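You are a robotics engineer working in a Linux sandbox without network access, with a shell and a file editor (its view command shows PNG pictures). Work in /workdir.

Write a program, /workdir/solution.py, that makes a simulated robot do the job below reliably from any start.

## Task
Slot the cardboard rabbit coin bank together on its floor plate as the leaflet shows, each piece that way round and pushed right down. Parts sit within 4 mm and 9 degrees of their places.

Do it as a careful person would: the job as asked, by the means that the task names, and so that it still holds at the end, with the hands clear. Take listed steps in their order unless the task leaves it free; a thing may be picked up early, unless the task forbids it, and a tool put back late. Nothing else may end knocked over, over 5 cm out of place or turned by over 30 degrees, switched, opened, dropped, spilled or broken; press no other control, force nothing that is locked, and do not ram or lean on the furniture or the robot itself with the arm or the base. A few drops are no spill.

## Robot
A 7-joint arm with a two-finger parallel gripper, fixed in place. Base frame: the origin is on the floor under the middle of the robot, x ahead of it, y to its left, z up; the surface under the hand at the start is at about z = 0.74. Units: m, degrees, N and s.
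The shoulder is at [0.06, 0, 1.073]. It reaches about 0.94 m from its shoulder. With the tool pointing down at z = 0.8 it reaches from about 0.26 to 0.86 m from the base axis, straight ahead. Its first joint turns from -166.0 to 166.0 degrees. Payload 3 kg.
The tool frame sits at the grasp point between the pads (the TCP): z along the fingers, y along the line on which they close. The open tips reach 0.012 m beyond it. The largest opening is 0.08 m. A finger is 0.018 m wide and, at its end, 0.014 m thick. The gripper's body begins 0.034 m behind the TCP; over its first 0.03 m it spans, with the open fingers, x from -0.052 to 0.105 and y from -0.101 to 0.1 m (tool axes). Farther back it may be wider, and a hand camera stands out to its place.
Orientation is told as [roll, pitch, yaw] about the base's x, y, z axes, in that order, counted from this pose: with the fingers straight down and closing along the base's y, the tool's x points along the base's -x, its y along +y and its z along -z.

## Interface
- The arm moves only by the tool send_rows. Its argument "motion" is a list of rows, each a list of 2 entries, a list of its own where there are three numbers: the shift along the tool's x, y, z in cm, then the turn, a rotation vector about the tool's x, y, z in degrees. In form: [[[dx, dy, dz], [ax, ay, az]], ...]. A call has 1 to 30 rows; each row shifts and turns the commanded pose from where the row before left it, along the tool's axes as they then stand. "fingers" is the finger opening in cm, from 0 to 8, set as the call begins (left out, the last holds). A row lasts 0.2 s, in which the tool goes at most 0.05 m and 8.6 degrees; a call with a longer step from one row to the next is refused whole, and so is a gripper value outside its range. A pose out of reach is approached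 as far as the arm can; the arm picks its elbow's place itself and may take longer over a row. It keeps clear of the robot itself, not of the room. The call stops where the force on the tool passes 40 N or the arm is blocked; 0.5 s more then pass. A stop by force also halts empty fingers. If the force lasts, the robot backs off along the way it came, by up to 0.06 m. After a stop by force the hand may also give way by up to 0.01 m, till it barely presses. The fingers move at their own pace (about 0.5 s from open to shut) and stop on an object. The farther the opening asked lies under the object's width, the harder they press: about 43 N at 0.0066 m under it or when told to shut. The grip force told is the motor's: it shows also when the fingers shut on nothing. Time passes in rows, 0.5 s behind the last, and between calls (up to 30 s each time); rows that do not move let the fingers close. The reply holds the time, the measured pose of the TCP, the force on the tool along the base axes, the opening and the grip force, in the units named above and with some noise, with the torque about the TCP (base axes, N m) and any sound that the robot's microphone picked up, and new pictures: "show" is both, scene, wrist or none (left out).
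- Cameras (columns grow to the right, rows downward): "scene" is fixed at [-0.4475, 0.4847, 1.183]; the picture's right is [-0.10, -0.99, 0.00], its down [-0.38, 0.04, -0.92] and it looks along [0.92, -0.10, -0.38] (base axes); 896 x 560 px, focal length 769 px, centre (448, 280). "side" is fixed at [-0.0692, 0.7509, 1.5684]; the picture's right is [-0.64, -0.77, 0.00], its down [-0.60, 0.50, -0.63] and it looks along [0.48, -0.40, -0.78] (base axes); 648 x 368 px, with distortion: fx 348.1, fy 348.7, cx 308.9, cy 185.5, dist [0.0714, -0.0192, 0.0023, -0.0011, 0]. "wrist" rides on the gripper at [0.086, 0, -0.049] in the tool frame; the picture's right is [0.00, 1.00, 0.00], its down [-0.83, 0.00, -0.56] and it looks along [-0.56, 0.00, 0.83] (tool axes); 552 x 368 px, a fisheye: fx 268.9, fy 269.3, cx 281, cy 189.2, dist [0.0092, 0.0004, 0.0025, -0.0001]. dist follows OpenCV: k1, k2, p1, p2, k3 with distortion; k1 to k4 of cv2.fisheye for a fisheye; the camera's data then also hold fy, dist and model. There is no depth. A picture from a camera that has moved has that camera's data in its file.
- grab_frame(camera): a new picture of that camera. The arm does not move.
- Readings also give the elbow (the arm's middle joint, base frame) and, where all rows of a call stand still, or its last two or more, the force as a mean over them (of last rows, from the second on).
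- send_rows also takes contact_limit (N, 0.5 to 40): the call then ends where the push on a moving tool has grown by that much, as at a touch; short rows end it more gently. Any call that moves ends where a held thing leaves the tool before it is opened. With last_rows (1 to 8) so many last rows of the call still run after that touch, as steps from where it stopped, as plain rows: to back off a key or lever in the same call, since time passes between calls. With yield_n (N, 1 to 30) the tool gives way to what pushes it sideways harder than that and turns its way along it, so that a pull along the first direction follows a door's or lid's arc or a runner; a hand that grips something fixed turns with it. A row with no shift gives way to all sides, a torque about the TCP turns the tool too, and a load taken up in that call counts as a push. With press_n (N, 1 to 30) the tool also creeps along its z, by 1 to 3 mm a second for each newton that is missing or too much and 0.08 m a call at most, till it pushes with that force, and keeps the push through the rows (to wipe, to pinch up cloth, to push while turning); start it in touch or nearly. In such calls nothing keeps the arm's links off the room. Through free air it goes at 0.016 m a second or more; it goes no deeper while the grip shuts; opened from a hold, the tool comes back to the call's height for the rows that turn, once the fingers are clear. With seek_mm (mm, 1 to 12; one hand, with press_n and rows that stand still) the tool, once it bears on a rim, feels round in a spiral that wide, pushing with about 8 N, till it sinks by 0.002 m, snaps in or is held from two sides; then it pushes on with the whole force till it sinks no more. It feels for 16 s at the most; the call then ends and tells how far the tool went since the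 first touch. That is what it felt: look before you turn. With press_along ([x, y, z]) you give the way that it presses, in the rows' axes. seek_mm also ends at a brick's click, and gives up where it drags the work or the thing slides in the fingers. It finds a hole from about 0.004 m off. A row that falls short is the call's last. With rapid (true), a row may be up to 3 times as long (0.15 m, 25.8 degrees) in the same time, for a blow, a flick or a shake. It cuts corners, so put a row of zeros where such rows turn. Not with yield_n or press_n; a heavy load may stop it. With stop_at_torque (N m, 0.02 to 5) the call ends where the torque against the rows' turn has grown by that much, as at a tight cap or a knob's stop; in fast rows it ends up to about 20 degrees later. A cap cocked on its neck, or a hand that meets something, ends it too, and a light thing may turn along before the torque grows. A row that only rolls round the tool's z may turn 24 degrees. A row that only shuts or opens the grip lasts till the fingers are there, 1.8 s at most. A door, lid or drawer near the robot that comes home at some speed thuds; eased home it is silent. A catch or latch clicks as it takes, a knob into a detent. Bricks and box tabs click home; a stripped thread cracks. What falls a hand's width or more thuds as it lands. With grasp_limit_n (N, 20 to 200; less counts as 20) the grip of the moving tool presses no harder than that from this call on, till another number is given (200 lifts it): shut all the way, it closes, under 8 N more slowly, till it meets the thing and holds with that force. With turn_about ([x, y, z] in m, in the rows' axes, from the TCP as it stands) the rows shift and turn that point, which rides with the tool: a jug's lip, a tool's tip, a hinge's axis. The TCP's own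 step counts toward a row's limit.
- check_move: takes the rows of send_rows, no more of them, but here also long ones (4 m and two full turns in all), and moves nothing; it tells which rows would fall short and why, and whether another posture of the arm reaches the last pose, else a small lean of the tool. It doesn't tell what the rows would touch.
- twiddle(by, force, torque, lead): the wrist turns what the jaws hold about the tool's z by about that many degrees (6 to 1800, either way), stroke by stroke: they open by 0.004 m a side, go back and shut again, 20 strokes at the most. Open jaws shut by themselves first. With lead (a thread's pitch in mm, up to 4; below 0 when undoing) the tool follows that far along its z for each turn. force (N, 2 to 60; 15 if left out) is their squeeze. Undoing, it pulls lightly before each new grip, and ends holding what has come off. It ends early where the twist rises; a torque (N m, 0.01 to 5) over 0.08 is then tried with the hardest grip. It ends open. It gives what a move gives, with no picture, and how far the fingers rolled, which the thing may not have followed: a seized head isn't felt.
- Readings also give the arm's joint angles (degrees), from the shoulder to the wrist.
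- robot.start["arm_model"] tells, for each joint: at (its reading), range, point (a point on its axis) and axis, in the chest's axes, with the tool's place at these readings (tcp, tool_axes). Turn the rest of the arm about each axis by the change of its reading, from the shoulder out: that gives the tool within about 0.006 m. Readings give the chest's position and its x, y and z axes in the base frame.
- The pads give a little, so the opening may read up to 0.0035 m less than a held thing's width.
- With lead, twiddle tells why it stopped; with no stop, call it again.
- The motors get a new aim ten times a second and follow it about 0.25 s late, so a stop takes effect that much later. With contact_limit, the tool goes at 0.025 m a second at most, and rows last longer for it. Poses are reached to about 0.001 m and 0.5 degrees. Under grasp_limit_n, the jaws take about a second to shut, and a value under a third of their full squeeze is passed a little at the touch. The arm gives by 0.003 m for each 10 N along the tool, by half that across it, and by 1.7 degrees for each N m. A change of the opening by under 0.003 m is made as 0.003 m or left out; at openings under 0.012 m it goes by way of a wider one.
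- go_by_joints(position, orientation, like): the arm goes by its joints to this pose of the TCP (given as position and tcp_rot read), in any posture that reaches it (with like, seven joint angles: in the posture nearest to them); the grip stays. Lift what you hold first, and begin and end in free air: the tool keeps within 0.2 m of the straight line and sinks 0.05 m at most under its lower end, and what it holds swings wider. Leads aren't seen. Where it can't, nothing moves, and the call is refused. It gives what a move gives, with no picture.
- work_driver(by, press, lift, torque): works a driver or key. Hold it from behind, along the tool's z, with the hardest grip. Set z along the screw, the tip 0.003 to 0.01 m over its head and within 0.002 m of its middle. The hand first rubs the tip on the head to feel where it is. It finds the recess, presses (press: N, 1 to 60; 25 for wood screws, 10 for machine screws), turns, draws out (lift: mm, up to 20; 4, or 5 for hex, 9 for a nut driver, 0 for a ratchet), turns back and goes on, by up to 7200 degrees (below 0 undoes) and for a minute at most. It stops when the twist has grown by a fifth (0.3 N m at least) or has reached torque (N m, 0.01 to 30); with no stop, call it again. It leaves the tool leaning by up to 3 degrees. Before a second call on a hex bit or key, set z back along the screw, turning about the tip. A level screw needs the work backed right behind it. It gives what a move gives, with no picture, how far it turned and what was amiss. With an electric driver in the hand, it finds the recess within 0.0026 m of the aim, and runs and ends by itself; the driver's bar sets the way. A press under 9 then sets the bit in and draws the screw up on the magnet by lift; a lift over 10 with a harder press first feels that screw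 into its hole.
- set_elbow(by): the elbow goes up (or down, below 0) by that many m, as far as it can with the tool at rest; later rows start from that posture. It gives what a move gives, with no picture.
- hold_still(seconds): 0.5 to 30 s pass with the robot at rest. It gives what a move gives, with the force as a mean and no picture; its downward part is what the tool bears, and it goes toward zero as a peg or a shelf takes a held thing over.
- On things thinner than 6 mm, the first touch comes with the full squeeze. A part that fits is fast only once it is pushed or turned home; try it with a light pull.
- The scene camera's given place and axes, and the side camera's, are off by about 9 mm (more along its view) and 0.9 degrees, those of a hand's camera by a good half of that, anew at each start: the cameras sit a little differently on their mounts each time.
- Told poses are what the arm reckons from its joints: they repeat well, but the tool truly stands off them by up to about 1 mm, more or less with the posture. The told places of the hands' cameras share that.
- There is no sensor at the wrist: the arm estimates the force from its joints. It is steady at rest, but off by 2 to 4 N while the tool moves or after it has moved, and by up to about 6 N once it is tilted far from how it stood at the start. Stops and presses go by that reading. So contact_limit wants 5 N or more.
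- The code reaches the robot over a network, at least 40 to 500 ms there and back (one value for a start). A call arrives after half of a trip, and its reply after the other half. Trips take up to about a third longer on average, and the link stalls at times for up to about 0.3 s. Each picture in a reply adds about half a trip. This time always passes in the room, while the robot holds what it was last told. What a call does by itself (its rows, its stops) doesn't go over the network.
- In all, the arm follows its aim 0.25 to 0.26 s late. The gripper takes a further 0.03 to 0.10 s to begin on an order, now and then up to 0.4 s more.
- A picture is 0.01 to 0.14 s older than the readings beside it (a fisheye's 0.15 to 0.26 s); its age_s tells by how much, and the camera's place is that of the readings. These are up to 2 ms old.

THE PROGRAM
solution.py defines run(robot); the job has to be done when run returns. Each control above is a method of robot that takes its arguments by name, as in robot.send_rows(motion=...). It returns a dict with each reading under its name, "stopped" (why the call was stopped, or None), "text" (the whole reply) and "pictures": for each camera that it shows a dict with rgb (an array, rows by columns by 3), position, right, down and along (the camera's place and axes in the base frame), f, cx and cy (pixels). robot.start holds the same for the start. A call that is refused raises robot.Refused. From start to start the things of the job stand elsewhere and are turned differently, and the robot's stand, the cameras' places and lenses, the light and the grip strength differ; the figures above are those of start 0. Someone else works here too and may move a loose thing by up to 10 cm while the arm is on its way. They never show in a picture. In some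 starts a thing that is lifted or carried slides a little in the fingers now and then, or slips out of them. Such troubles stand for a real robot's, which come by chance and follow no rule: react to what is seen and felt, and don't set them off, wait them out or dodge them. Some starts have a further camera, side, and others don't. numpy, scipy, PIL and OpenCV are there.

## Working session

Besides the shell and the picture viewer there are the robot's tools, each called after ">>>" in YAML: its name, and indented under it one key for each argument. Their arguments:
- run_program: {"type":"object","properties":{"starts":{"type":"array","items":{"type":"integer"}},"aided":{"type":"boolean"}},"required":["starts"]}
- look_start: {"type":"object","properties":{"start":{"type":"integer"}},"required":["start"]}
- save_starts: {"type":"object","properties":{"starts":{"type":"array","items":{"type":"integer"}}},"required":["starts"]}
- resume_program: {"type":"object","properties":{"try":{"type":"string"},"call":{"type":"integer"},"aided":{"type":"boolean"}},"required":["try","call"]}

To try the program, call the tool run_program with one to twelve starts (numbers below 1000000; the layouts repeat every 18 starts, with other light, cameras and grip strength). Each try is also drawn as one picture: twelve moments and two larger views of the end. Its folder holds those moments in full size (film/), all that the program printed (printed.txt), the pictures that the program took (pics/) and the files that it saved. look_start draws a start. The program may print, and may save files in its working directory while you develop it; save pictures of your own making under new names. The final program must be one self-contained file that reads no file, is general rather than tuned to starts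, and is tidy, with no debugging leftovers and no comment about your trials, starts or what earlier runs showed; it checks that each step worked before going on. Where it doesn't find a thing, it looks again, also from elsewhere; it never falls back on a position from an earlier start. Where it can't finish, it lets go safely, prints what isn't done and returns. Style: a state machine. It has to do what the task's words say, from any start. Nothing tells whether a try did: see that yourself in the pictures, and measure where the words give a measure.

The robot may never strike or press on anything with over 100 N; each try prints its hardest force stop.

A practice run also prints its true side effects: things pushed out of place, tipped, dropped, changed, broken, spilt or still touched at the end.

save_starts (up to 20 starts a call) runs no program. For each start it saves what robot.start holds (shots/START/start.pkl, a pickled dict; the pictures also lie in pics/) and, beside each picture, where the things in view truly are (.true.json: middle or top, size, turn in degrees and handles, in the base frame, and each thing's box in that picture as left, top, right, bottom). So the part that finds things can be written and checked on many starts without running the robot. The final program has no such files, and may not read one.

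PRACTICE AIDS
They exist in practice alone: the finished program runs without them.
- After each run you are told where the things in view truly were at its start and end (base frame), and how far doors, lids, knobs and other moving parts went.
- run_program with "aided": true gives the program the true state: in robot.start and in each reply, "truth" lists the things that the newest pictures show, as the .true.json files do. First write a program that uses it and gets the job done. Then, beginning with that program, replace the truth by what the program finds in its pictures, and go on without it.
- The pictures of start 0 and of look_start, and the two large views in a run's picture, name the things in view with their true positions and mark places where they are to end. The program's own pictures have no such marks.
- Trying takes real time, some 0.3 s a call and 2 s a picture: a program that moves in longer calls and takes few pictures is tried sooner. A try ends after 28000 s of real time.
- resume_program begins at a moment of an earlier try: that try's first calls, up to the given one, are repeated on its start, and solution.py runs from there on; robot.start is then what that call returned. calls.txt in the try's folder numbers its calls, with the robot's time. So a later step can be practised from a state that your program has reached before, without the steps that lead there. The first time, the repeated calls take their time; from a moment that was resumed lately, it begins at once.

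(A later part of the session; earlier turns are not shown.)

>>> run_program:
  starts: [424,425,426,427,428,429,430,431,432,433,434,435]

```text
start 424: the program ran to its end; ended at 774 s after 243 calls; force stops 0; side effects: none; picture: runs/039_start424/film.png
truly, at the start (base frame, m): rabbit flank middle [0.376, 0.632, 0.789], turned -45.0 degrees; rabbit flank middle [0.274, 0.735, 0.789], turned -45.0 degrees; rabbit chest middle [0.634, 0.374, 0.804], turned -45.0 degrees; rabbit rump middle [0.733, 0.275, 0.797], turned -45.0 degrees; hind foot middle [0.221, 0.448, 0.763], turned -45.0 degrees; hind foot middle [0.15, 0.519, 0.763], turned -45.0 degrees; rabbit tail middle [0.277, 0.505, 0.771], turned -45.0 degrees; front paw middle [0.447, 0.222, 0.768], turned -45.0 degrees; front paw middle [0.511, 0.158, 0.768], turned -45.0 degrees; rabbit carrot middle [0.185, 0.597, 0.763], turned -45.0 degrees; rabbit muzzle middle [0.323, 0.572, 0.788], turned -45.0 degrees; rabbit face middle [0.235, 0.66, 0.783], turned -45.0 degrees; whisker piece middle [0.595, 0.187, 0.765], turned -45.0 degrees; rabbit ear middle [0.578, 0.318, 0.793], turned -45.0 degrees; rabbit ear middle [0.638, 0.257, 0.793], turned -45.0 degrees; slotted rabbit back middle [0.507, 0.275, 0.759], turned -45.0 degrees
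truly, at the end (base frame, m): rabbit flank middle [0.472, 0.463, 0.788], turned -45.0 degrees; rabbit flank middle [0.433, 0.425, 0.788], turned -45.0 degrees; rabbit chest middle [0.421, 0.476, 0.81], turned -135.0 degrees; rabbit rump middle [0.475, 0.421, 0.803], turned -135.0 degrees; hind foot middle [0.447, 0.523, 0.769], turned -44.0 degrees; hind foot middle [0.374, 0.45, 0.769], turned -44.0 degrees; rabbit tail middle [0.486, 0.41, 0.829], turned -45.0 degrees; front paw middle [0.437, 0.512, 0.802], turned -45.0 degrees; front paw middle [0.385, 0.46, 0.802], turned -45.0 degrees; rabbit carrot middle [0.403, 0.492, 0.812], turned 45.0 degrees; rabbit muzzle middle [0.408, 0.49, 0.849], turned -47.0 degrees; rabbit face middle [0.411, 0.486, 0.87], turned -133.0 degrees; whisker piece middle [0.394, 0.505, 0.854], turned -138.0 degrees; rabbit ear middle [0.424, 0.493, 0.916], turned -43.0 degrees; rabbit ear middle [0.402, 0.469, 0.915], turned -44.0 degrees; slotted rabbit back middle [0.448, 0.449, 0.823], turned 135.0 degrees
The rabbit is put together.
drawn 0.0 probes 1 t 773.9

start 425: the program ran to its end; ended at 1056 s after 249 calls; force stops 1, the hardest at 40 N; side effects: none; picture: runs/039_start425/film.png
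truly, at the start (base frame, m): rabbit flank middle [0.412, 0.738, 0.789], turned -45.0 degrees; rabbit flank middle [0.309, 0.841, 0.789], turned -45.0 degrees; rabbit chest middle [0.67, 0.48, 0.804], turned -45.0 degrees; rabbit rump middle [0.769, 0.381, 0.797], turned -45.0 degrees; hind foot middle [0.256, 0.554, 0.763], turned -45.0 degrees; hind foot middle [0.185, 0.625, 0.763], turned -45.0 degrees; rabbit tail middle [0.313, 0.611, 0.771], turned -45.0 degrees; front paw middle [0.482, 0.328, 0.768], turned -45.0 degrees; front paw middle [0.546, 0.264, 0.768], turned -45.0 degrees; rabbit carrot middle [0.221, 0.703, 0.763], turned -45.0 degrees; rabbit muzzle middle [0.358, 0.678, 0.788], turned -45.0 degrees; rabbit face middle [0.27, 0.767, 0.783], turned -45.0 degrees; whisker piece middle [0.631, 0.293, 0.765], turned -45.0 degrees; rabbit ear middle [0.613, 0.424, 0.793], turned -45.0 degrees; rabbit ear middle [0.673, 0.364, 0.793], turned -45.0 degrees; slotted rabbit back middle [0.542, 0.381, 0.759], turned -45.0 degrees
truly, at the end (base frame, m): rabbit flank middle [0.32, 0.458, 0.753], turned -117.0 degrees; rabbit flank middle [0.305, 0.455, 0.749], turned -118.0 degrees; rabbit chest middle [0.649, 0.455, 0.804], turned -46.0 degrees; rabbit rump middle [0.747, 0.355, 0.797], turned -46.0 degrees; hind foot middle [0.237, 0.537, 0.763], turned -46.0 degrees; hind foot middle [0.168, 0.609, 0.763], turned -46.0 degrees; rabbit tail middle [0.295, 0.592, 0.771], turned -46.0 degrees; front paw middle [0.46, 0.307, 0.768], turned -46.0 degrees; front paw middle [0.522, 0.242, 0.768], turned -46.0 degrees; rabbit carrot middle [0.204, 0.686, 0.763], turned -46.0 degrees; rabbit muzzle middle [0.342, 0.659, 0.788], turned -47.0 degrees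; rabbit face middle [0.255, 0.749, 0.783], turned -46.0 degrees; whisker piece middle [0.607, 0.269, 0.765], turned -46.0 degrees; rabbit ear middle [0.592, 0.4, 0.793], turned -46.0 degrees; rabbit ear middle [0.651, 0.339, 0.793], turned -46.0 degrees; slotted rabbit back middle [0.522, 0.36, 0.759], turned -46.0 degrees
carry, near flank: stopped in row 21: the held thing left the tool; the command
grasp, near flank: not in the fingers
grasp, near flank: not in the fingers
push_back, near flank: stopped in row 8: the force on the tool changed by as much a
push_back, near flank: stopped in row 8: the force on the tool changed by as much a
push_back, near flank: stopped in row 8: the force on the tool changed by as much a
push_back, near flank: stopped in row 8: the force on the tool changed by as much a
push_back, near flank: stopped in row 8: the force on the tool changed by as much a
push_back, near flank: stopped in row 8: the force on the tool changed by as much a
push_back, near flank: stopped in row 8: the force on the tool changed by as much a
push_back, near flank: stopped in row 8: the force on the tool changed by as much a
push_back, near flank: stopped in row 8: the force on the tool changed by as much a
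push_back, near flank: stopped in row 8: the force on the tool changed by as much a
push_back, near flank: stopped in row 8: the force on the tool passed its limit at 
push_back, near flank: stopped in row 8: the force on the tool changed by as much a
Not done: near flank, chest, rump, back, tail, far foot, near foot, far paw, near paw, carrot, muzzle, face, whiskers, far ear, near ear
drawn 28.4 probes 9 t 1055.9

start 426: the program ran to its end; ended at 873 s after 264 calls; force stops 0; side effects: none; picture: runs/039_start426/film.png
truly, at the start (base frame, m): rabbit flank middle [0.412, 0.597, 0.789], turned -45.0 degrees; rabbit flank middle [0.309, 0.699, 0.789], turned -45.0 degrees; rabbit chest middle [0.67, 0.339, 0.804], turned -45.0 degrees; rabbit rump middle [0.769, 0.24, 0.797], turned -45.0 degrees; hind foot middle [0.256, 0.413, 0.763], turned -45.0 degrees; hind foot middle [0.185, 0.484, 0.763], turned -45.0 degrees; rabbit tail middle [0.313, 0.469, 0.771], turned -45.0 degrees; front paw middle [0.482, 0.187, 0.768], turned -45.0 degrees; front paw middle [0.546, 0.123, 0.768], turned -45.0 degrees; rabbit carrot middle [0.221, 0.561, 0.763], turned -45.0 degrees; rabbit muzzle middle [0.358, 0.537, 0.788], turned -45.0 degrees; rabbit face middle [0.27, 0.625, 0.783], turned -45.0 degrees; whisker piece middle [0.631, 0.151, 0.765], turned -45.0 degrees; rabbit ear middle [0.613, 0.282, 0.793], turned -45.0 degrees; rabbit ear middle [0.673, 0.222, 0.793], turned -45.0 degrees; slotted rabbit back middle [0.542, 0.24, 0.759], turned -45.0 degrees
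truly, at the end (base frame, m): rabbit flank middle [0.506, 0.427, 0.788], turned -45.0 degrees; rabbit flank middle [0.468, 0.389, 0.788], turned -45.0 degrees; rabbit chest middle [0.456, 0.44, 0.81], turned -135.0 degrees; rabbit rump middle [0.51, 0.386, 0.803], turned -135.0 degrees; hind foot middle [0.482, 0.487, 0.769], turned -44.0 degrees; hind foot middle [0.409, 0.414, 0.769], turned -45.0 degrees; rabbit tail middle [0.521, 0.374, 0.829], turned -45.0 degrees; front paw middle [0.472, 0.477, 0.802], turned -45.0 degrees; front paw middle [0.419, 0.424, 0.802], turned -45.0 degrees; rabbit carrot middle [0.438, 0.456, 0.812], turned 45.0 degrees; rabbit muzzle middle [0.443, 0.455, 0.849], turned -49.0 degrees; rabbit face middle [0.446, 0.451, 0.87], turned -134.0 degrees; whisker piece middle [0.43, 0.471, 0.854], turned -139.0 degrees; rabbit ear middle [0.461, 0.459, 0.916], turned -43.0 degrees; rabbit ear middle [0.438, 0.436, 0.915], turned -44.0 degrees; slotted rabbit back middle [0.483, 0.413, 0.823], turned 135.0 degrees
The rabbit is put together.
drawn 0.0 probes 7 t 872.5

start 427: the program ran to its end; ended at 760 s after 241 calls; force stops 0; side effects: none; picture: runs/039_start427/film.png
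truly, at the start (base frame, m): rabbit flank middle [0.376, 0.632, 0.789], turned -45.0 degrees; rabbit flank middle [0.274, 0.735, 0.789], turned -45.0 degrees; rabbit chest middle [0.634, 0.374, 0.804], turned -45.0 degrees; rabbit rump middle [0.733, 0.275, 0.797], turned -45.0 degrees; hind foot middle [0.221, 0.448, 0.763], turned -45.0 degrees; hind foot middle [0.15, 0.519, 0.763], turned -45.0 degrees; rabbit tail middle [0.277, 0.505, 0.771], turned -45.0 degrees; front paw middle [0.447, 0.222, 0.768], turned -45.0 degrees; front paw middle [0.511, 0.158, 0.768], turned -45.0 degrees; rabbit carrot middle [0.185, 0.597, 0.763], turned -45.0 degrees; rabbit muzzle middle [0.323, 0.572, 0.788], turned -45.0 degrees; rabbit face middle [0.235, 0.66, 0.783], turned -45.0 degrees; whisker piece middle [0.595, 0.187, 0.765], turned -45.0 degrees; rabbit ear middle [0.578, 0.318, 0.793], turned -45.0 degrees; rabbit ear middle [0.638, 0.258, 0.793], turned -45.0 degrees; slotted rabbit back middle [0.507, 0.275, 0.759], turned -45.0 degrees
truly, at the end (base frame, m): rabbit flank middle [0.47, 0.463, 0.788], turned -45.0 degrees; rabbit flank middle [0.432, 0.424, 0.788], turned -45.0 degrees; rabbit chest middle [0.42, 0.475, 0.81], turned -135.0 degrees; rabbit rump middle [0.474, 0.421, 0.803], turned -135.0 degrees; hind foot middle [0.446, 0.522, 0.769], turned -45.0 degrees; hind foot middle [0.372, 0.449, 0.769], turned -45.0 degrees; rabbit tail middle [0.486, 0.41, 0.83], turned -45.0 degrees; front paw middle [0.435, 0.512, 0.802], turned -45.0 degrees; front paw middle [0.383, 0.459, 0.802], turned -45.0 degrees; rabbit carrot middle [0.402, 0.491, 0.812], turned 45.0 degrees; rabbit muzzle middle [0.406, 0.489, 0.849], turned -45.0 degrees; rabbit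 face middle [0.409, 0.485, 0.87], turned -134.0 degrees; whisker piece middle [0.391, 0.503, 0.854], turned -136.0 degrees; rabbit ear middle [0.423, 0.492, 0.916], turned -44.0 degrees; rabbit ear middle [0.4, 0.469, 0.915], turned -45.0 degrees; slotted rabbit back middle [0.447, 0.448, 0.823], turned 135.0 degrees
The rabbit is put together.
drawn 0.0 probes 0 t 759.8

start 428: the program ran to its end; ended at 797 s after 251 calls; force stops 0; side effects: none; picture: runs/039_start428/film.png
truly, at the start (base frame, m): rabbit flank middle [0.447, 0.632, 0.789], turned -45.0 degrees; rabbit flank middle [0.344, 0.735, 0.789], turned -45.0 degrees; rabbit chest middle [0.705, 0.374, 0.804], turned -45.0 degrees; rabbit rump middle [0.804, 0.275, 0.797], turned -45.0 degrees; hind foot middle [0.291, 0.448, 0.763], turned -45.0 degrees; hind foot middle [0.221, 0.519, 0.763], turned -45.0 degrees; rabbit tail middle [0.348, 0.505, 0.771], turned -45.0 degrees; front paw middle [0.518, 0.222, 0.768], turned -45.0 degrees; front paw middle [0.581, 0.158, 0.768], turned -45.0 degrees; rabbit carrot middle [0.256, 0.597, 0.763], turned -45.0 degrees; rabbit muzzle middle [0.394, 0.572, 0.788], turned -45.0 degrees; rabbit face middle [0.305, 0.66, 0.783], turned -45.0 degrees; whisker piece middle [0.666, 0.187, 0.765], turned -45.0 degrees; rabbit ear middle [0.648, 0.318, 0.793], turned -45.0 degrees; rabbit ear middle [0.708, 0.257, 0.793], turned -45.0 degrees; slotted rabbit back middle [0.578, 0.275, 0.759], turned -45.0 degrees
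truly, at the end (base frame, m): rabbit flank middle [0.542, 0.463, 0.788], turned -45.0 degrees; rabbit flank middle [0.503, 0.425, 0.788], turned -45.0 degrees; rabbit chest middle [0.491, 0.475, 0.81], turned -135.0 degrees; rabbit rump middle [0.545, 0.421, 0.803], turned -135.0 degrees; hind foot middle [0.517, 0.522, 0.769], turned -44.0 degrees; hind foot middle [0.444, 0.449, 0.769], turned -46.0 degrees; rabbit tail middle [0.556, 0.41, 0.83], turned -45.0 degrees; front paw middle [0.507, 0.512, 0.802], turned -45.0 degrees; front paw middle [0.455, 0.46, 0.802], turned -45.0 degrees; rabbit carrot middle [0.473, 0.492, 0.812], turned 45.0 degrees; rabbit muzzle middle [0.478, 0.49, 0.849], turned -49.0 degrees; rabbit face middle [0.481, 0.486, 0.87], turned -134.0 degrees; whisker piece middle [0.464, 0.506, 0.854], turned -138.0 degrees; rabbit ear middle [0.495, 0.494, 0.916], turned -44.0 degrees; rabbit ear middle [0.473, 0.471, 0.915], turned -45.0 degrees; slotted rabbit back middle [0.519, 0.449, 0.823], turned 135.0 degrees
The rabbit is put together.
drawn 0.0 probes 2 t 797.0

start 429: the program ran to its end; ended at 803 s after 264 calls; force stops 0; side effects: none; picture: runs/039_start429/film.png
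truly, at the start (base frame, m): rabbit flank middle [0.482, 0.667, 0.789], turned -45.0 degrees; rabbit flank middle [0.38, 0.77, 0.789], turned -45.0 degrees; rabbit chest middle [0.74, 0.409, 0.804], turned -45.0 degrees; rabbit rump middle [0.839, 0.31, 0.797], turned -45.0 degrees; hind foot middle [0.327, 0.484, 0.763], turned -45.0 degrees; hind foot middle [0.256, 0.554, 0.763], turned -45.0 degrees; rabbit tail middle [0.383, 0.54, 0.771], turned -45.0 degrees; front paw middle [0.553, 0.257, 0.768], turned -45.0 degrees; front paw middle [0.617, 0.194, 0.768], turned -45.0 degrees; rabbit carrot middle [0.291, 0.632, 0.763], turned -45.0 degrees; rabbit muzzle middle [0.429, 0.608, 0.788], turned -45.0 degrees; rabbit face middle [0.341, 0.696, 0.783], turned -45.0 degrees; whisker piece middle [0.701, 0.222, 0.765], turned -45.0 degrees; rabbit ear middle [0.684, 0.353, 0.793], turned -45.0 degrees; rabbit ear middle [0.744, 0.293, 0.793], turned -45.0 degrees; slotted rabbit back middle [0.613, 0.31, 0.759], turned -45.0 degrees
truly, at the end (base frame, m): rabbit flank middle [0.576, 0.498, 0.788], turned -45.0 degrees; rabbit flank middle [0.538, 0.46, 0.788], turned -46.0 degrees; rabbit chest middle [0.526, 0.51, 0.81], turned -135.0 degrees; rabbit rump middle [0.579, 0.456, 0.803], turned -135.0 degrees; hind foot middle [0.552, 0.557, 0.769], turned -44.0 degrees; hind foot middle [0.479, 0.484, 0.769], turned -45.0 degrees; rabbit tail middle [0.591, 0.444, 0.829], turned -45.0 degrees; front paw middle [0.542, 0.547, 0.802], turned -45.0 degrees; front paw middle [0.489, 0.495, 0.802], turned -45.0 degrees; rabbit carrot middle [0.508, 0.527, 0.812], turned 45.0 degrees; rabbit muzzle middle [0.512, 0.524, 0.849], turned -45.0 degrees; rabbit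 face middle [0.515, 0.521, 0.87], turned -135.0 degrees; whisker piece middle [0.497, 0.539, 0.853], turned -135.0 degrees; rabbit ear middle [0.529, 0.529, 0.915], turned -43.0 degrees; rabbit ear middle [0.506, 0.506, 0.915], turned -42.0 degrees; slotted rabbit back middle [0.552, 0.483, 0.823], turned 134.0 degrees
The rabbit is put together.
drawn 0.4 probes 3 t 803.4

start 430: the program ran to its end; ended at 818 s after 253 calls; force stops 0; side effects: none; picture: runs/039_start430/film.png
truly, at the start (base frame, m): rabbit flank middle [0.376, 0.703, 0.789], turned -45.0 degrees; rabbit flank middle [0.274, 0.805, 0.789], turned -45.0 degrees; rabbit chest middle [0.634, 0.445, 0.804], turned -45.0 degrees; rabbit rump middle [0.733, 0.346, 0.797], turned -45.0 degrees; hind foot middle [0.221, 0.519, 0.763], turned -45.0 degrees; hind foot middle [0.15, 0.59, 0.763], turned -45.0 degrees; rabbit tail middle [0.277, 0.575, 0.771], turned -45.0 degrees; front paw middle [0.447, 0.293, 0.768], turned -45.0 degrees; front paw middle [0.511, 0.229, 0.768], turned -45.0 degrees; rabbit carrot middle [0.185, 0.667, 0.763], turned -45.0 degrees; rabbit muzzle middle [0.323, 0.643, 0.788], turned -45.0 degrees; rabbit face middle [0.235, 0.731, 0.783], turned -45.0 degrees; whisker piece middle [0.595, 0.257, 0.765], turned -45.0 degrees; rabbit ear middle [0.578, 0.388, 0.793], turned -45.0 degrees; rabbit ear middle [0.638, 0.328, 0.793], turned -45.0 degrees; slotted rabbit back middle [0.507, 0.346, 0.759], turned -45.0 degrees
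truly, at the end (base frame, m): rabbit flank middle [0.471, 0.534, 0.788], turned -45.0 degrees; rabbit flank middle [0.433, 0.496, 0.788], turned -45.0 degrees; rabbit chest middle [0.421, 0.546, 0.81], turned -135.0 degrees; rabbit rump middle [0.475, 0.492, 0.803], turned -135.0 degrees; hind foot middle [0.447, 0.594, 0.769], turned -44.0 degrees; hind foot middle [0.373, 0.521, 0.769], turned -45.0 degrees; rabbit tail middle [0.486, 0.48, 0.83], turned -45.0 degrees; front paw middle [0.437, 0.583, 0.802], turned -45.0 degrees; front paw middle [0.384, 0.531, 0.802], turned -45.0 degrees; rabbit carrot middle [0.403, 0.563, 0.812], turned 45.0 degrees; rabbit muzzle middle [0.408, 0.561, 0.849], turned -48.0 degrees; rabbit face middle [0.411, 0.557, 0.87], turned -135.0 degrees; whisker piece middle [0.394, 0.576, 0.854], turned -138.0 degrees; rabbit ear middle [0.426, 0.564, 0.916], turned -45.0 degrees; rabbit ear middle [0.403, 0.541, 0.915], turned -45.0 degrees; slotted rabbit back middle [0.448, 0.519, 0.823], turned 135.0 degrees
The rabbit is put together.
drawn 0.0 probes 0 t 818.4

start 431: the program ran to its end; ended at 871 s after 268 calls; force stops 0; side effects: none; picture: runs/039_start431/film.png
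truly, at the start (base frame, m): rabbit flank middle [0.482, 0.667, 0.789], turned -45.0 degrees; rabbit flank middle [0.38, 0.77, 0.789], turned -45.0 degrees; rabbit chest middle [0.74, 0.409, 0.804], turned -45.0 degrees; rabbit rump middle [0.839, 0.31, 0.797], turned -45.0 degrees; hind foot middle [0.327, 0.484, 0.763], turned -45.0 degrees; hind foot middle [0.256, 0.554, 0.763], turned -45.0 degrees; rabbit tail middle [0.383, 0.54, 0.771], turned -45.0 degrees; front paw middle [0.553, 0.257, 0.768], turned -45.0 degrees; front paw middle [0.617, 0.194, 0.768], turned -45.0 degrees; rabbit carrot middle [0.291, 0.632, 0.763], turned -45.0 degrees; rabbit muzzle middle [0.429, 0.608, 0.788], turned -45.0 degrees; rabbit face middle [0.341, 0.696, 0.783], turned -45.0 degrees; whisker piece middle [0.701, 0.222, 0.765], turned -45.0 degrees; rabbit ear middle [0.684, 0.353, 0.793], turned -45.0 degrees; rabbit ear middle [0.744, 0.293, 0.793], turned -45.0 degrees; slotted rabbit back middle [0.613, 0.31, 0.759], turned -45.0 degrees
truly, at the end (base frame, m): rabbit flank middle [0.578, 0.499, 0.788], turned -45.0 degrees; rabbit flank middle [0.54, 0.461, 0.788], turned -45.0 degrees; rabbit chest middle [0.528, 0.511, 0.81], turned -135.0 degrees; rabbit rump middle [0.581, 0.457, 0.803], turned -135.0 degrees; hind foot middle [0.553, 0.558, 0.769], turned -44.0 degrees; hind foot middle [0.48, 0.485, 0.769], turned -44.0 degrees; rabbit tail middle [0.593, 0.445, 0.829], turned -45.0 degrees; front paw middle [0.543, 0.548, 0.802], turned -45.0 degrees; front paw middle [0.491, 0.496, 0.802], turned -45.0 degrees; rabbit carrot middle [0.509, 0.527, 0.812], turned 45.0 degrees; rabbit muzzle middle [0.514, 0.525, 0.849], turned -45.0 degrees; rabbit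 face middle [0.516, 0.522, 0.87], turned -132.0 degrees; whisker piece middle [0.499, 0.54, 0.853], turned -135.0 degrees; rabbit ear middle [0.53, 0.53, 0.916], turned -41.0 degrees; rabbit ear middle [0.508, 0.506, 0.915], turned -42.0 degrees; slotted rabbit back middle [0.554, 0.484, 0.823], turned 135.0 degrees
The rabbit is put together.
drawn -0.4 probes 6 t 871.1

start 432: the program ran to its end; ended at 881 s after 255 calls; force stops 0; side effects: none; picture: runs/039_start432/film.png
truly, at the start (base frame, m): rabbit flank middle [0.341, 0.597, 0.789], turned -45.0 degrees; rabbit flank middle [0.238, 0.699, 0.789], turned -45.0 degrees; rabbit chest middle [0.599, 0.339, 0.804], turned -45.0 degrees; rabbit rump middle [0.698, 0.24, 0.797], turned -45.0 degrees; hind foot middle [0.185, 0.413, 0.763], turned -45.0 degrees; hind foot middle [0.115, 0.484, 0.763], turned -45.0 degrees; rabbit tail middle [0.242, 0.469, 0.771], turned -45.0 degrees; front paw middle [0.412, 0.187, 0.768], turned -45.0 degrees; front paw middle [0.475, 0.123, 0.768], turned -45.0 degrees; rabbit carrot middle [0.15, 0.561, 0.763], turned -45.0 degrees; rabbit muzzle middle [0.288, 0.537, 0.788], turned -45.0 degrees; rabbit face middle [0.199, 0.625, 0.783], turned -45.0 degrees; whisker piece middle [0.56, 0.151, 0.765], turned -45.0 degrees; rabbit ear middle [0.542, 0.282, 0.793], turned -45.0 degrees; rabbit ear middle [0.602, 0.222, 0.793], turned -45.0 degrees; slotted rabbit back middle [0.472, 0.24, 0.759], turned -45.0 degrees
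truly, at the end (base frame, m): rabbit flank middle [0.436, 0.427, 0.788], turned -46.0 degrees; rabbit flank middle [0.398, 0.388, 0.788], turned -46.0 degrees; rabbit chest middle [0.386, 0.439, 0.81], turned -135.0 degrees; rabbit rump middle [0.44, 0.385, 0.803], turned -135.0 degrees; hind foot middle [0.412, 0.486, 0.769], turned -45.0 degrees; hind foot middle [0.339, 0.413, 0.769], turned -45.0 degrees; rabbit tail middle [0.451, 0.373, 0.829], turned -45.0 degrees; front paw middle [0.402, 0.476, 0.802], turned -45.0 degrees; front paw middle [0.349, 0.424, 0.802], turned -45.0 degrees; rabbit carrot middle [0.368, 0.456, 0.812], turned 45.0 degrees; rabbit muzzle middle [0.373, 0.454, 0.849], turned -49.0 degrees; rabbit face middle [0.376, 0.45, 0.87], turned -134.0 degrees; whisker piece middle [0.359, 0.47, 0.854], turned -138.0 degrees; rabbit ear middle [0.391, 0.458, 0.916], turned -43.0 degrees; rabbit ear middle [0.368, 0.435, 0.915], turned -45.0 degrees; slotted rabbit back middle [0.413, 0.412, 0.823], turned 135.0 degrees
The rabbit is put together.
drawn 0.0 probes 1 t 881.3

start 433: the program ran to its end; ended at 762 s after 248 calls; force stops 0; side effects: none; picture: runs/039_start433/film.png
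truly, at the start (base frame, m): rabbit flank middle [0.412, 0.667, 0.789], turned -45.0 degrees; rabbit flank middle [0.309, 0.77, 0.789], turned -45.0 degrees; rabbit chest middle [0.67, 0.409, 0.804], turned -45.0 degrees; rabbit rump middle [0.769, 0.31, 0.797], turned -45.0 degrees; hind foot middle [0.256, 0.484, 0.763], turned -45.0 degrees; hind foot middle [0.185, 0.554, 0.763], turned -45.0 degrees; rabbit tail middle [0.313, 0.54, 0.771], turned -45.0 degrees; front paw middle [0.482, 0.257, 0.768], turned -45.0 degrees; front paw middle [0.546, 0.194, 0.768], turned -45.0 degrees; rabbit carrot middle [0.221, 0.632, 0.763], turned -45.0 degrees; rabbit muzzle middle [0.358, 0.608, 0.788], turned -45.0 degrees; rabbit face middle [0.27, 0.696, 0.783], turned -45.0 degrees; whisker piece middle [0.631, 0.222, 0.765], turned -45.0 degrees; rabbit ear middle [0.613, 0.353, 0.793], turned -45.0 degrees; rabbit ear middle [0.673, 0.293, 0.793], turned -45.0 degrees; slotted rabbit back middle [0.542, 0.31, 0.759], turned -45.0 degrees
truly, at the end (base frame, m): rabbit flank middle [0.506, 0.498, 0.788], turned -45.0 degrees; rabbit flank middle [0.468, 0.459, 0.788], turned -45.0 degrees; rabbit chest middle [0.455, 0.51, 0.81], turned -135.0 degrees; rabbit rump middle [0.509, 0.456, 0.803], turned -135.0 degrees; hind foot middle [0.481, 0.557, 0.769], turned -45.0 degrees; hind foot middle [0.408, 0.484, 0.769], turned -45.0 degrees; rabbit tail middle [0.521, 0.444, 0.829], turned -45.0 degrees; front paw middle [0.471, 0.546, 0.802], turned -45.0 degrees; front paw middle [0.418, 0.494, 0.802], turned -45.0 degrees; rabbit carrot middle [0.437, 0.526, 0.812], turned 45.0 degrees; rabbit muzzle middle [0.441, 0.523, 0.849], turned -45.0 degrees; rabbit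 face middle [0.444, 0.52, 0.87], turned -133.0 degrees; whisker piece middle [0.426, 0.538, 0.854], turned -136.0 degrees; rabbit ear middle [0.458, 0.528, 0.915], turned -45.0 degrees; rabbit ear middle [0.436, 0.505, 0.915], turned -45.0 degrees; slotted rabbit back middle [0.482, 0.483, 0.823], turned 135.0 degrees
The rabbit is put together.
drawn 0.0 probes 0 t 762.0

start 434: the program ran to its end; ended at 808 s after 247 calls; force stops 0; side effects: none; picture: runs/039_start434/film.png
truly, at the start (base frame, m): rabbit flank middle [0.412, 0.597, 0.789], turned -45.0 degrees; rabbit flank middle [0.309, 0.699, 0.789], turned -45.0 degrees; rabbit chest middle [0.67, 0.339, 0.804], turned -45.0 degrees; rabbit rump middle [0.769, 0.24, 0.797], turned -45.0 degrees; hind foot middle [0.256, 0.413, 0.763], turned -45.0 degrees; hind foot middle [0.185, 0.484, 0.763], turned -45.0 degrees; rabbit tail middle [0.313, 0.469, 0.771], turned -45.0 degrees; front paw middle [0.482, 0.187, 0.768], turned -45.0 degrees; front paw middle [0.546, 0.123, 0.768], turned -45.0 degrees; rabbit carrot middle [0.221, 0.561, 0.763], turned -45.0 degrees; rabbit muzzle middle [0.358, 0.537, 0.788], turned -45.0 degrees; rabbit face middle [0.27, 0.625, 0.783], turned -45.0 degrees; whisker piece middle [0.631, 0.151, 0.765], turned -45.0 degrees; rabbit ear middle [0.613, 0.282, 0.793], turned -45.0 degrees; rabbit ear middle [0.673, 0.222, 0.793], turned -45.0 degrees; slotted rabbit back middle [0.542, 0.24, 0.759], turned -45.0 degrees
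truly, at the end (base frame, m): rabbit flank middle [0.506, 0.428, 0.788], turned -45.0 degrees; rabbit flank middle [0.468, 0.389, 0.788], turned -45.0 degrees; rabbit chest middle [0.456, 0.44, 0.81], turned -135.0 degrees; rabbit rump middle [0.51, 0.386, 0.803], turned -135.0 degrees; hind foot middle [0.482, 0.487, 0.769], turned -45.0 degrees; hind foot middle [0.408, 0.414, 0.769], turned -44.0 degrees; rabbit tail middle [0.521, 0.374, 0.829], turned -45.0 degrees; front paw middle [0.471, 0.476, 0.802], turned -45.0 degrees; front paw middle [0.419, 0.424, 0.802], turned -45.0 degrees; rabbit carrot middle [0.437, 0.456, 0.812], turned 45.0 degrees; rabbit muzzle middle [0.443, 0.454, 0.849], turned -49.0 degrees; rabbit face middle [0.446, 0.451, 0.87], turned -135.0 degrees; whisker piece middle [0.429, 0.47, 0.854], turned -140.0 degrees; rabbit ear middle [0.46, 0.458, 0.916], turned -45.0 degrees; rabbit ear middle [0.437, 0.435, 0.915], turned -45.0 degrees; slotted rabbit back middle [0.483, 0.413, 0.823], turned 135.0 degrees
The rabbit is put together.
drawn 0.0 probes 0 t 807.7

start 435: the program ran to its end; ended at 785 s after 246 calls; force stops 0; side effects: none; picture: runs/039_start435/film.png
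truly, at the start (base frame, m): rabbit flank middle [0.341, 0.597, 0.789], turned -45.0 degrees; rabbit flank middle [0.238, 0.699, 0.789], turned -45.0 degrees; rabbit chest middle [0.599, 0.339, 0.804], turned -45.0 degrees; rabbit rump middle [0.698, 0.24, 0.797], turned -45.0 degrees; hind foot middle [0.185, 0.413, 0.763], turned -45.0 degrees; hind foot middle [0.115, 0.484, 0.763], turned -45.0 degrees; rabbit tail middle [0.242, 0.469, 0.771], turned -45.0 degrees; front paw middle [0.412, 0.187, 0.768], turned -45.0 degrees; front paw middle [0.475, 0.123, 0.768], turned -45.0 degrees; rabbit carrot middle [0.15, 0.561, 0.763], turned -45.0 degrees; rabbit muzzle middle [0.288, 0.537, 0.788], turned -45.0 degrees; rabbit face middle [0.199, 0.625, 0.783], turned -45.0 degrees; whisker piece middle [0.56, 0.151, 0.765], turned -45.0 degrees; rabbit ear middle [0.542, 0.282, 0.793], turned -45.0 degrees; rabbit ear middle [0.602, 0.222, 0.793], turned -45.0 degrees; slotted rabbit back middle [0.472, 0.24, 0.759], turned -45.0 degrees
truly, at the end (base frame, m): rabbit flank middle [0.435, 0.428, 0.788], turned -45.0 degrees; rabbit flank middle [0.397, 0.389, 0.788], turned -45.0 degrees; rabbit chest middle [0.385, 0.439, 0.81], turned -135.0 degrees; rabbit rump middle [0.439, 0.386, 0.803], turned -135.0 degrees; hind foot middle [0.41, 0.487, 0.769], turned -45.0 degrees; hind foot middle [0.337, 0.413, 0.769], turned -45.0 degrees; rabbit tail middle [0.451, 0.375, 0.829], turned -45.0 degrees; front paw middle [0.4, 0.476, 0.802], turned -45.0 degrees; front paw middle [0.348, 0.424, 0.802], turned -45.0 degrees; rabbit carrot middle [0.366, 0.455, 0.812], turned 45.0 degrees; rabbit muzzle middle [0.371, 0.454, 0.849], turned -47.0 degrees; rabbit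 face middle [0.374, 0.45, 0.87], turned -135.0 degrees; whisker piece middle [0.357, 0.469, 0.854], turned -137.0 degrees; rabbit ear middle [0.389, 0.459, 0.915], turned -42.0 degrees; rabbit ear middle [0.367, 0.435, 0.915], turned -45.0 degrees; slotted rabbit back middle [0.412, 0.412, 0.823], turned 135.0 degrees
The rabbit is put together.
drawn 0.0 probes 0 t 784.9
```

```bash
cd /workdir; grep -v "^   pic" runs/039_start425/log.txt | sed -n '/== carry near flank/,$p' | grep -v "   call" | cut -c1-170 | awk '/found/{n++; if(n>2)next} !/found/{n=0} {print}' | head -130
```

```text
== carry near flank
   alike [ 0. -0.  0.  0.  0.  0.] 0.23
== measure near flank
   measured [-0.9 -0.4  0.1] share 0.87 at [-349.  -20.  209.] 
== carry near flank
   alike [ 0. -0.  0.  0.  0.  0.] 0.62
== insert near flank
   lower [-19.8  -1.7 -24.4  -0.2  -0.1   0. ] 31.47
   lower [-22.1   0.3 -25.8  -0.2  -0.1  -0. ] 33.97
   lower [-21.8   0.8 -25.1   0.2   0.3   0.3] 33.27
   lower [-19.4  -0.8 -24.4  -0.2  -0.1   0. ] 31.17
   lower [-20.5  -0.  -23.9   0.3  -0.2  -0.3] 31.47
   lower [-21.5  -0.  -26.4  -0.2  -0.1   0. ] 34.07
   lower [-20.7   0.6 -23.6  -0.1   0.3  -0. ] 31.37
   lower [-21.1  -1.  -26.5  -0.2  -0.1   0. ] 33.87
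   lower [-20.4   0.3 -23.7  -0.2  -0.2   0. ] 31.27
== measure near flank
   measured [21.5  8.9  9.1] share 0.90 at [-350.  -20.  208.] 
== carry near flank
== recover near flank
   joints
== miss near flank
== search near flank
== examine near flank
== search near flank
   found 0.75 share 0.45 [ 4.2 -0.7 37.3] n [  1.  74. -67.]
== examine near flank
   examine [ 0.1 -0.7 -0.2 -3.2  0.1  0.3] 0.71
== plan near flank
== drag near flank
   drag [  -0. -108.    0.    0.    0.    0.] 42.0
   touch [-3.7 -0.7 -0.1  0.2  0.6  0.2] 0.0
== miss near flank
== search near flank
   found 0.76 share 0.37 [ 7.1 -0.9 35.7] n [  5.  53. -84.]
== examine near flank
   examine [ 1.1  4.1  1.5  2.5 -1.4  0. ] 0.69
== plan near flank
== grasp near flank
   grip span 73.1 tool [-13.6 -34.4  24.8   7.3   8.5 -96.4] aside [  31.4 -141.2    2.8  -69.3  -69.3   69.3]
== recover near flank
== miss near flank
== search near flank
   found 1.09 share 0.77 [ 5.8 35.2 42.2] n [  0.  98. -20.]
   found 0.86 share 0.59 [-6.  35.2 42.2] n [ -0. -98.  20.]
== examine near flank
   examine [ 0.1  0.6 -0.2  0.3 -0.1 -0.1] 0.98
== plan near flank
== grasp near flank
   grip span 4.0 tool [-0.1 27.7 58.  -0.1 -0.  -0.2] aside None
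== recover near flank
== miss near flank
== search near flank
== examine near flank
== search near flank
== examine near flank
== search near flank
== examine near flank
== search near flank
   found 1.70 share 0.59 [ -40.2 -152.6    9.3] n [ -1.   2. 100.]
   found 1.39 share 0.45 [ -40.2 -144.2    9.7] n [  -0.   -0. -100.]
== examine near flank
   examine [ 0.1 -0.4  0.7 -0.1  0.1  0.7] 0.34
== examine near flank
   examine [ 0.1  0.1  0.4 -0.  -0.2 -0.1] 0.4
== examine near flank
== search near flank
== examine near flank
== search near flank
== examine near flank
== search near flank
== examine near flank
== search near flank
== examine near flank
== search near flank
== examine near flank
== search near flank
== examine near flank
== search near flank
== examine near flank
== search near flank
== push_back near flank
== recover near flank
== push_back near flank
== recover near flank
== push_back near flank
== recover near flank
== push_back near flank
== recover near flank
== push_back near flank
== recover near flank
== push_back near flank
== recover near flank
== push_back near flank
== recover near flank
== push_back near flank
== recover near flank
== push_back near flank
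== recover near flank
== push_back near flank
== recover near flank
== push_back near flank
== recover near flank
== push_back near flank
== leave near flank
```

View /workdir/runs/039_start425/film.png

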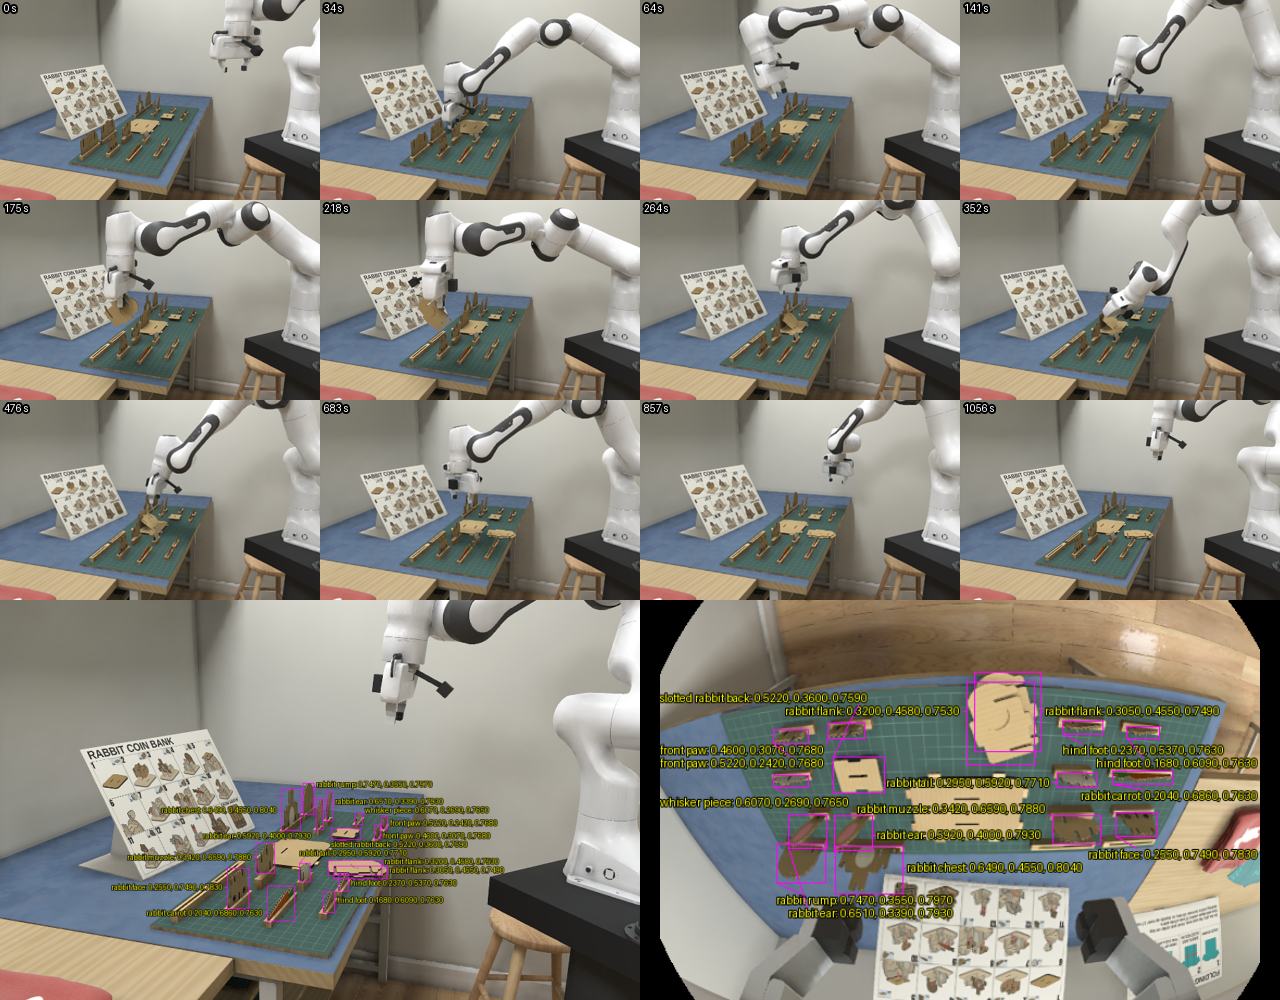

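```bash
cd /workdir && grep -v "^   pic" runs/039_start425/log.txt | sed -n '/== grasp near flank/,$p' | sed 's/ j \[[^]]*\]//' | cut -c1-190 | grep -v "'show': 'wrist', 'fingers': 8\|{'fingers': 8, 'show'\|found" | head -120
```

```text
== grasp near flank
   grip span 4.0 tool [-311.    80.2   63.2    0.3   40.2    0.1] aside None
   call 18 {'show': 'wrist', 'fingers': 1.55} t 152.1 F [0.1, -0.9, -1.2] w 0.016 0.0  
   call 10 {'contact_limit': 10} t 155.2 F [-0.8, -0.9, -0.5] w 0.016 0.1  
   call 1 {'fingers': 0, 'grasp_limit_n': 200} t 156.4 F [-0.8, -0.8, -1.0] w 0.0036 36.5  
   call 3 {'show': 'wrist'} t 157.9 F [-0.9, -0.9, -0.8] w 0.0036 35.6  
== carry near flank
   call 21 {'show': 'wrist'} t 163.2 F [-0.7, -0.8, -1.0] w 0.0036 36.0  
   alike [ 0. -0.  0.  0.  0.  0.] 0.23
== measure near flank
   call 20 {'show': 'scene'} t 168.6 F [-0.3, 0.2, -1.2] w 0.0036 35.5  
   call 27 {'show': 'scene'} t 175.1 F [0.5, -0.3, -1.1] w 0.0036 35.8  
   call 3 {'show': 'wrist'} t 176.9 F [0.5, -0.3, -1.2] w 0.0036 35.6  
   measured [-0.9 -0.4  0.1] share 0.87 at [-349.  -20.  209.] 
== carry near flank
   call 25 {'show': 'wrist'} t 184.1 F [-0.2, -0.6, -0.8] w 0.0036 36.3  
   alike [ 0. -0.  0.  0.  0.  0.] 0.62
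== insert near flank
   call 20 {'contact_limit': 8} t 186.5 F [0.1, -0.7, -0.2] w 0.0031 35.8 STOP stopped in row 6: the force on the tool changed by as much as was asked; the commanded pose now lies on the row
   lower [-19.8  -1.7 -24.4  -0.2  -0.1   0. ] 31.47
   call 2 {} t 187.7 F [0.5, -0.6, -2.1] w 0.0031 36.5  
   call 19 {'contact_limit': 8} t 189.3 F [-0.1, -0.7, -0.3] w 0.0031 36.4 STOP stopped in row 4: the force on the tool changed by as much as was asked; the commanded pose now lies on the ro
   lower [-22.1   0.3 -25.8  -0.2  -0.1  -0. ] 33.97
   call 2 {} t 190.7 F [0.1, -1.2, -2.3] w 0.0031 36.0  
   call 20 {'contact_limit': 8} t 192.5 F [-0.7, 0.0, -2.6] w 0.0031 36.2 STOP stopped in row 4: the force on the tool changed by as much as was asked; the commanded pose now lies on the row
   lower [-21.8   0.8 -25.1   0.2   0.3   0.3] 33.27
   call 2 {} t 193.9 F [-0.9, -0.2, -2.0] w 0.0031 35.7  
   call 20 {'contact_limit': 8} t 196.1 F [0.1, -0.7, -0.3] w 0.0031 36.5 STOP stopped in row 6: the force on the tool changed by as much as was asked; the commanded pose now lies on the row
   lower [-19.4  -0.8 -24.4  -0.2  -0.1   0. ] 31.17
   call 2 {} t 197.4 F [0.5, -0.8, -2.2] w 0.0031 36.0  
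   call 19 {'contact_limit': 8} t 199.4 F [0.6, -1.3, -1.2] w 0.0031 36.0 STOP stopped in row 5: the force on the tool changed by as much as was asked; the commanded pose now lies on the row
   lower [-20.5  -0.  -23.9   0.3  -0.2  -0.3] 31.47
   call 2 {} t 200.7 F [1.1, 0.3, -1.5] w 0.0031 35.8  
   call 19 {'contact_limit': 8} t 202.2 F [0.4, -1.6, -0.7] w 0.0031 35.8 STOP stopped in row 3: the force on the tool changed by as much as was asked; the commanded pose now lies on the row
   lower [-21.5  -0.  -26.4  -0.2  -0.1   0. ] 34.07
   call 2 {} t 203.5 F [-0.3, -0.9, -1.4] w 0.0031 36.2  
   call 20 {'contact_limit': 8} t 205.8 F [-0.6, -0.7, -1.1] w 0.0031 36.0 STOP stopped in row 6: the force on the tool changed by as much as was asked; the commanded pose now lies on the ro
   lower [-20.7   0.6 -23.6  -0.1   0.3  -0. ] 31.37
   call 2 {} t 207.1 F [-0.7, 0.0, -1.1] w 0.0031 35.2  
   call 19 {'contact_limit': 8} t 208.7 F [-0.5, -0.5, -1.2] w 0.0031 35.8 STOP stopped in row 4: the force on the tool changed by as much as was asked; the commanded pose now lies on the ro
   lower [-21.1  -1.  -26.5  -0.2  -0.1   0. ] 33.87
   call 2 {} t 210.2 F [-0.8, -1.2, -0.9] w 0.0031 36.1  
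   call 20 {'contact_limit': 8} t 212.1 F [-0.5, -1.0, -0.4] w 0.0031 35.7 STOP stopped in row 5: the force on the tool changed by as much as was asked; the commanded pose now lies on the ro
   lower [-20.4   0.3 -23.7  -0.2  -0.2   0. ] 31.27
   call 1 {} t 213.3 F [-0.9, -0.8, -2.7] w 0.0031 35.5  
== measure near flank
   call 20 {'show': 'scene'} t 218.4 F [0.4, -0.1, -0.2] w 0.0031 36.3  
   call 27 {'show': 'scene'} t 224.8 F [0.5, 0.0, -1.0] w 0.0031 36.3  
   call 3 {'show': 'wrist'} t 226.5 F [0.5, -0.1, -1.0] w 0.0031 35.3  
   measured [21.5  8.9  9.1] share 0.90 at [-350.  -20.  208.] 
== carry near flank
   call 24 {'show': 'wrist'} t 232.8 F [0.3, -1.8, -2.1] w 0.0 27.4 STOP stopped in row 21: the held thing left the tool; the commanded pose is now the measured one 
== recover near flank
   call 1 {'fingers': 1.5} t 234.1 F [-0.2, -1.5, -1.9] w 0.015 0.0  
   call 5 {} t 236.0 F [-0.3, -0.8, -2.1] w 0.015 0.1  
   call 2 {} t 237.3 F [0.0, -0.6, -2.9] w 0.015 0.0  
   joints
   call 17 {'show': 'wrist'} t 245.3 F [-0.3, 1.0, -0.9] w 0.015 0.1  
== miss near flank
== search near flank
== examine near flank
== search near flank
   call 30 {'fingers': 8} t 292.3 F [-0.7, -1.6, 0.4] w 0.0797 0.0  
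== examine near flank
   call 25 {'show': 'wrist'} t 330.9 F [-0.4, 0.1, -0.4] w 0.0797 0.0  
   call 7 {'show': 'wrist'} t 333.4 F [-0.2, -0.5, -1.3] w 0.0797 0.0  
   call 11 {'show': 'wrist'} t 336.8 F [0.8, 0.3, 0.2] w 0.0797 0.0  
   examine [ 0.1 -0.7 -0.2 -3.2  0.1  0.3] 0.71
== plan near flank
== drag near flank
   drag [  -0. -108.    0.    0.    0.    0.] 42.0
   call 23 {'show': 'wrist', 'fingers': 0} t 352.4 F [1.0, 1.1, -0.3] w 0.0 28.0  
   call 18 {'contact_limit': 6} t 356.8 F [1.6, 1.9, 1.0] w 0.0 28.2 STOP stopped in row 16: the force on the tool changed by as much as was asked; the commanded pose now lies on the row's l
   touch [-3.7 -0.7 -0.1  0.2  0.6  0.2] 0.0
   call 28 {'contact_limit': 14} t 363.3 F [2.6, 0.8, -0.4] w 0.0 28.5  
   call 5 {} t 365.1 F [1.3, 0.9, 0.1] w 0.0 27.6  
== miss near flank
== search near flank
   call 30 {'fingers': 8} t 372.2 F [0.0, 0.2, -1.5] w 0.0801 0.0  
== examine near flank
   call 30 {} t 413.4 F [0.8, -0.2, -0.3] w 0.0801 0.0  
   call 2 {'show': 'wrist'} t 414.7 F [0.9, -0.3, -0.3] w 0.0801 0.1  
   call 7 {'show': 'wrist'} t 417.2 F [2.1, -0.8, -0.1] w 0.0801 0.1  
   call 11 {'show': 'wrist'} t 420.5 F [0.8, 0.7, -1.2] w 0.0801 0.2  
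   examine [ 1.1  4.1  1.5  2.5 -1.4  0. ] 0.69
== plan near flank
== grasp near flank
   grip span 73.1 tool [-13.6 -34.4  24.8   7.3   8.5 -96.4] aside [  31.4 -141.2    2.8  -69.3  -69.3   69.3]
   call 4 {'contact_limit': 10} t 427.1 F [1.6, 0.3, -0.6] w 0.0801 0.0  
   call 1 {'fingers': 0, 'grasp_limit_n': 20} t 431.2 F [1.5, -0.7, -1.2] w 0.0 20.3  
== recover near flank
   call 1 {'fingers': 1.5} t 432.5 F [1.5, -0.7, -1.2] w 0.015 0.0  
   call 5 {} t 434.5 F [2.4, 0.0, -1.9] w 0.015 0.0  
   call 9 {'show': 'wrist'} t 437.2 F [0.5, -0.2, -0.7] w 0.015 0.0  
== miss near flank
== search near flank
== examine near flank
   call 25 {'show': 'wrist'} t 476.0 F [0.5, 0.4, 0.0] w 0.0801 0.0  
   call 7 {'show': 'wrist'} t 478.6 F [1.1, -0.8, -1.2] w 0.0801 0.1  
   call 12 {'show': 'wrist'} t 482.3 F [0.7, 0.4, -0.8] w 0.0801 0.1  
   examine [ 0.1  0.6 -0.2  0.3 -0.1 -0.1] 0.98
== plan near flank
== grasp near flank
   grip span 4.0 tool [-0.1 27.7 58.  -0.1 -0.  -0.2] aside None
   call 14 {'show': 'wrist', 'fingers': np.float64(4.697341597761623)} t 487.1 F [0.5, -0.6, 0.3] w 0.0469 0.1  
   call 9 {'contact_limit': 10} t 490.1 F [0.3, -0.7, -0.1] w 0.0469 0.1  
   call 1 {'fingers': 0, 'grasp_limit_n': 200} t 496.0 F [-3.4, -3.2, 8.7] w 0.0194 36.1  
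== recover near flank
   call 5 {} t 497.9 F [-0.2, -0.5, 2.2] w 0.007 36.5  
   call 17 {'show': 'wrist'} t 502.2 F [1.0, -0.2, -1.3] w 0.007 35.7  
== miss near flank
== search near flank
== examine near flank
== search near flank
   call 30 {'fingers': 8} t 541.3 F [0.9, 0.0, -0.3] w 0.0797 0.1  
== examine near flank
== search near flank
   call 30 {'fingers': 8} t 577.4 F [1.2, 0.0, 0.3] w 0.0797 0.0  
== examine near flank
== search near flank
```

```bash
cd /workdir && cat t_crop.py | head -30; cat t_tr.py; for r in runs/039_start4*; do grep "review " $r/log.txt | awk '{printf "%s ",$NF} END{print ""}'; done; grep -c "review" runs/039_start424/log.txt; grep "pic.*review" runs/039_start4*/log.txt | cut -d: -f1 | uniq -c
```

```text
from dev import *
import sys
ims=[]
for a in sys.argv[1:]:
    run,tags,xyz=a.split(':'); L=load(run)
    for t in tags.split(','):
        v=mkview(L[t]); ims.append(draw(v,[],z=2,half=80,label=run[-3:]+' '+t,centre=v.project(np.array(eval(xyz),float))))
sheet(ims,'crop.png',5)
from dev import *
import sys
L=load(sys.argv[1]); last=None
for t,l in L.items():
    if not l.get('truth') or 'E' not in l: continue
    v=l['pose']; q=[x for x in l['truth'] if sys.argv[2] in x['name']]
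    if not q: continue
    c=np.array([x['centre'] for x in q])
    if last is None or c.shape==last.shape and abs(c-last).max()>.004: print(t,l['time'],[(x['centre'],x['yaw'],x['tilt']) for x in q]); last=c
review 0.6 0.76 0.59 0.75 0.74 0.53 0.52 0.47 0.53 0.53 0.7 0.64 0.73 0.35 0.68 0.4 

review 0.62 0.62 0.59 0.71 0.67 0.41 0.58 0.43 0.5 0.46 0.57 0.64 0.71 0.41 0.67 0.5 
review 0.61 0.64 0.57 0.77 0.78 0.45 0.68 0.5 0.49 0.43 0.62 0.64 0.71 0.54 0.78 0.61 
review 0.74 0.65 0.61 0.74 0.83 0.53 0.66 0.51 0.54 0.5 0.64 0.63 0.72 0.45 0.72 0.59 
review 0.51 0.53 0.5 0.67 0.73 0.36 0.54 0.38 0.37 0.42 0.59 0.61 0.66 0.48 0.6 0.55 
review 0.58 0.73 0.53 0.72 0.69 0.58 0.43 0.36 0.45 0.47 0.55 0.57 0.67 0.28 0.67 0.51 
review 0.56 0.57 0.58 0.72 0.66 0.36 0.55 0.43 0.49 0.42 0.62 0.65 0.72 0.52 0.65 0.63 
review 0.54 0.63 0.51 0.75 0.67 0.49 0.35 0.4 0.4 0.4 0.55 0.54 0.61 0.29 0.56 0.48 
review 0.7 0.6 0.58 0.71 0.67 0.39 0.63 0.44 0.54 0.48 0.65 0.65 0.73 0.47 0.7 0.64 
review 0.68 0.65 0.57 0.8 0.72 0.38 0.71 0.46 0.37 0.47 0.54 0.62 0.74 0.37 0.64 0.39 
review 0.69 0.78 0.63 0.76 0.79 0.55 0.65 0.39 0.55 0.51 0.68 0.63 0.67 0.37 0.68 0.65 
21
      4 runs/039_start424/log.txt
      5 runs/039_start426/log.txt
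      4 runs/039_start427/log.txt
      5 runs/039_start428/log.txt
      5 runs/039_start429/log.txt
      5 runs/039_start430/log.txt
      5 runs/039_start431/log.txt
      5 runs/039_start432/log.txt
      5 runs/039_start433/log.txt
      4 runs/039_start434/log.txt
      4 runs/039_start435/log.txt
```

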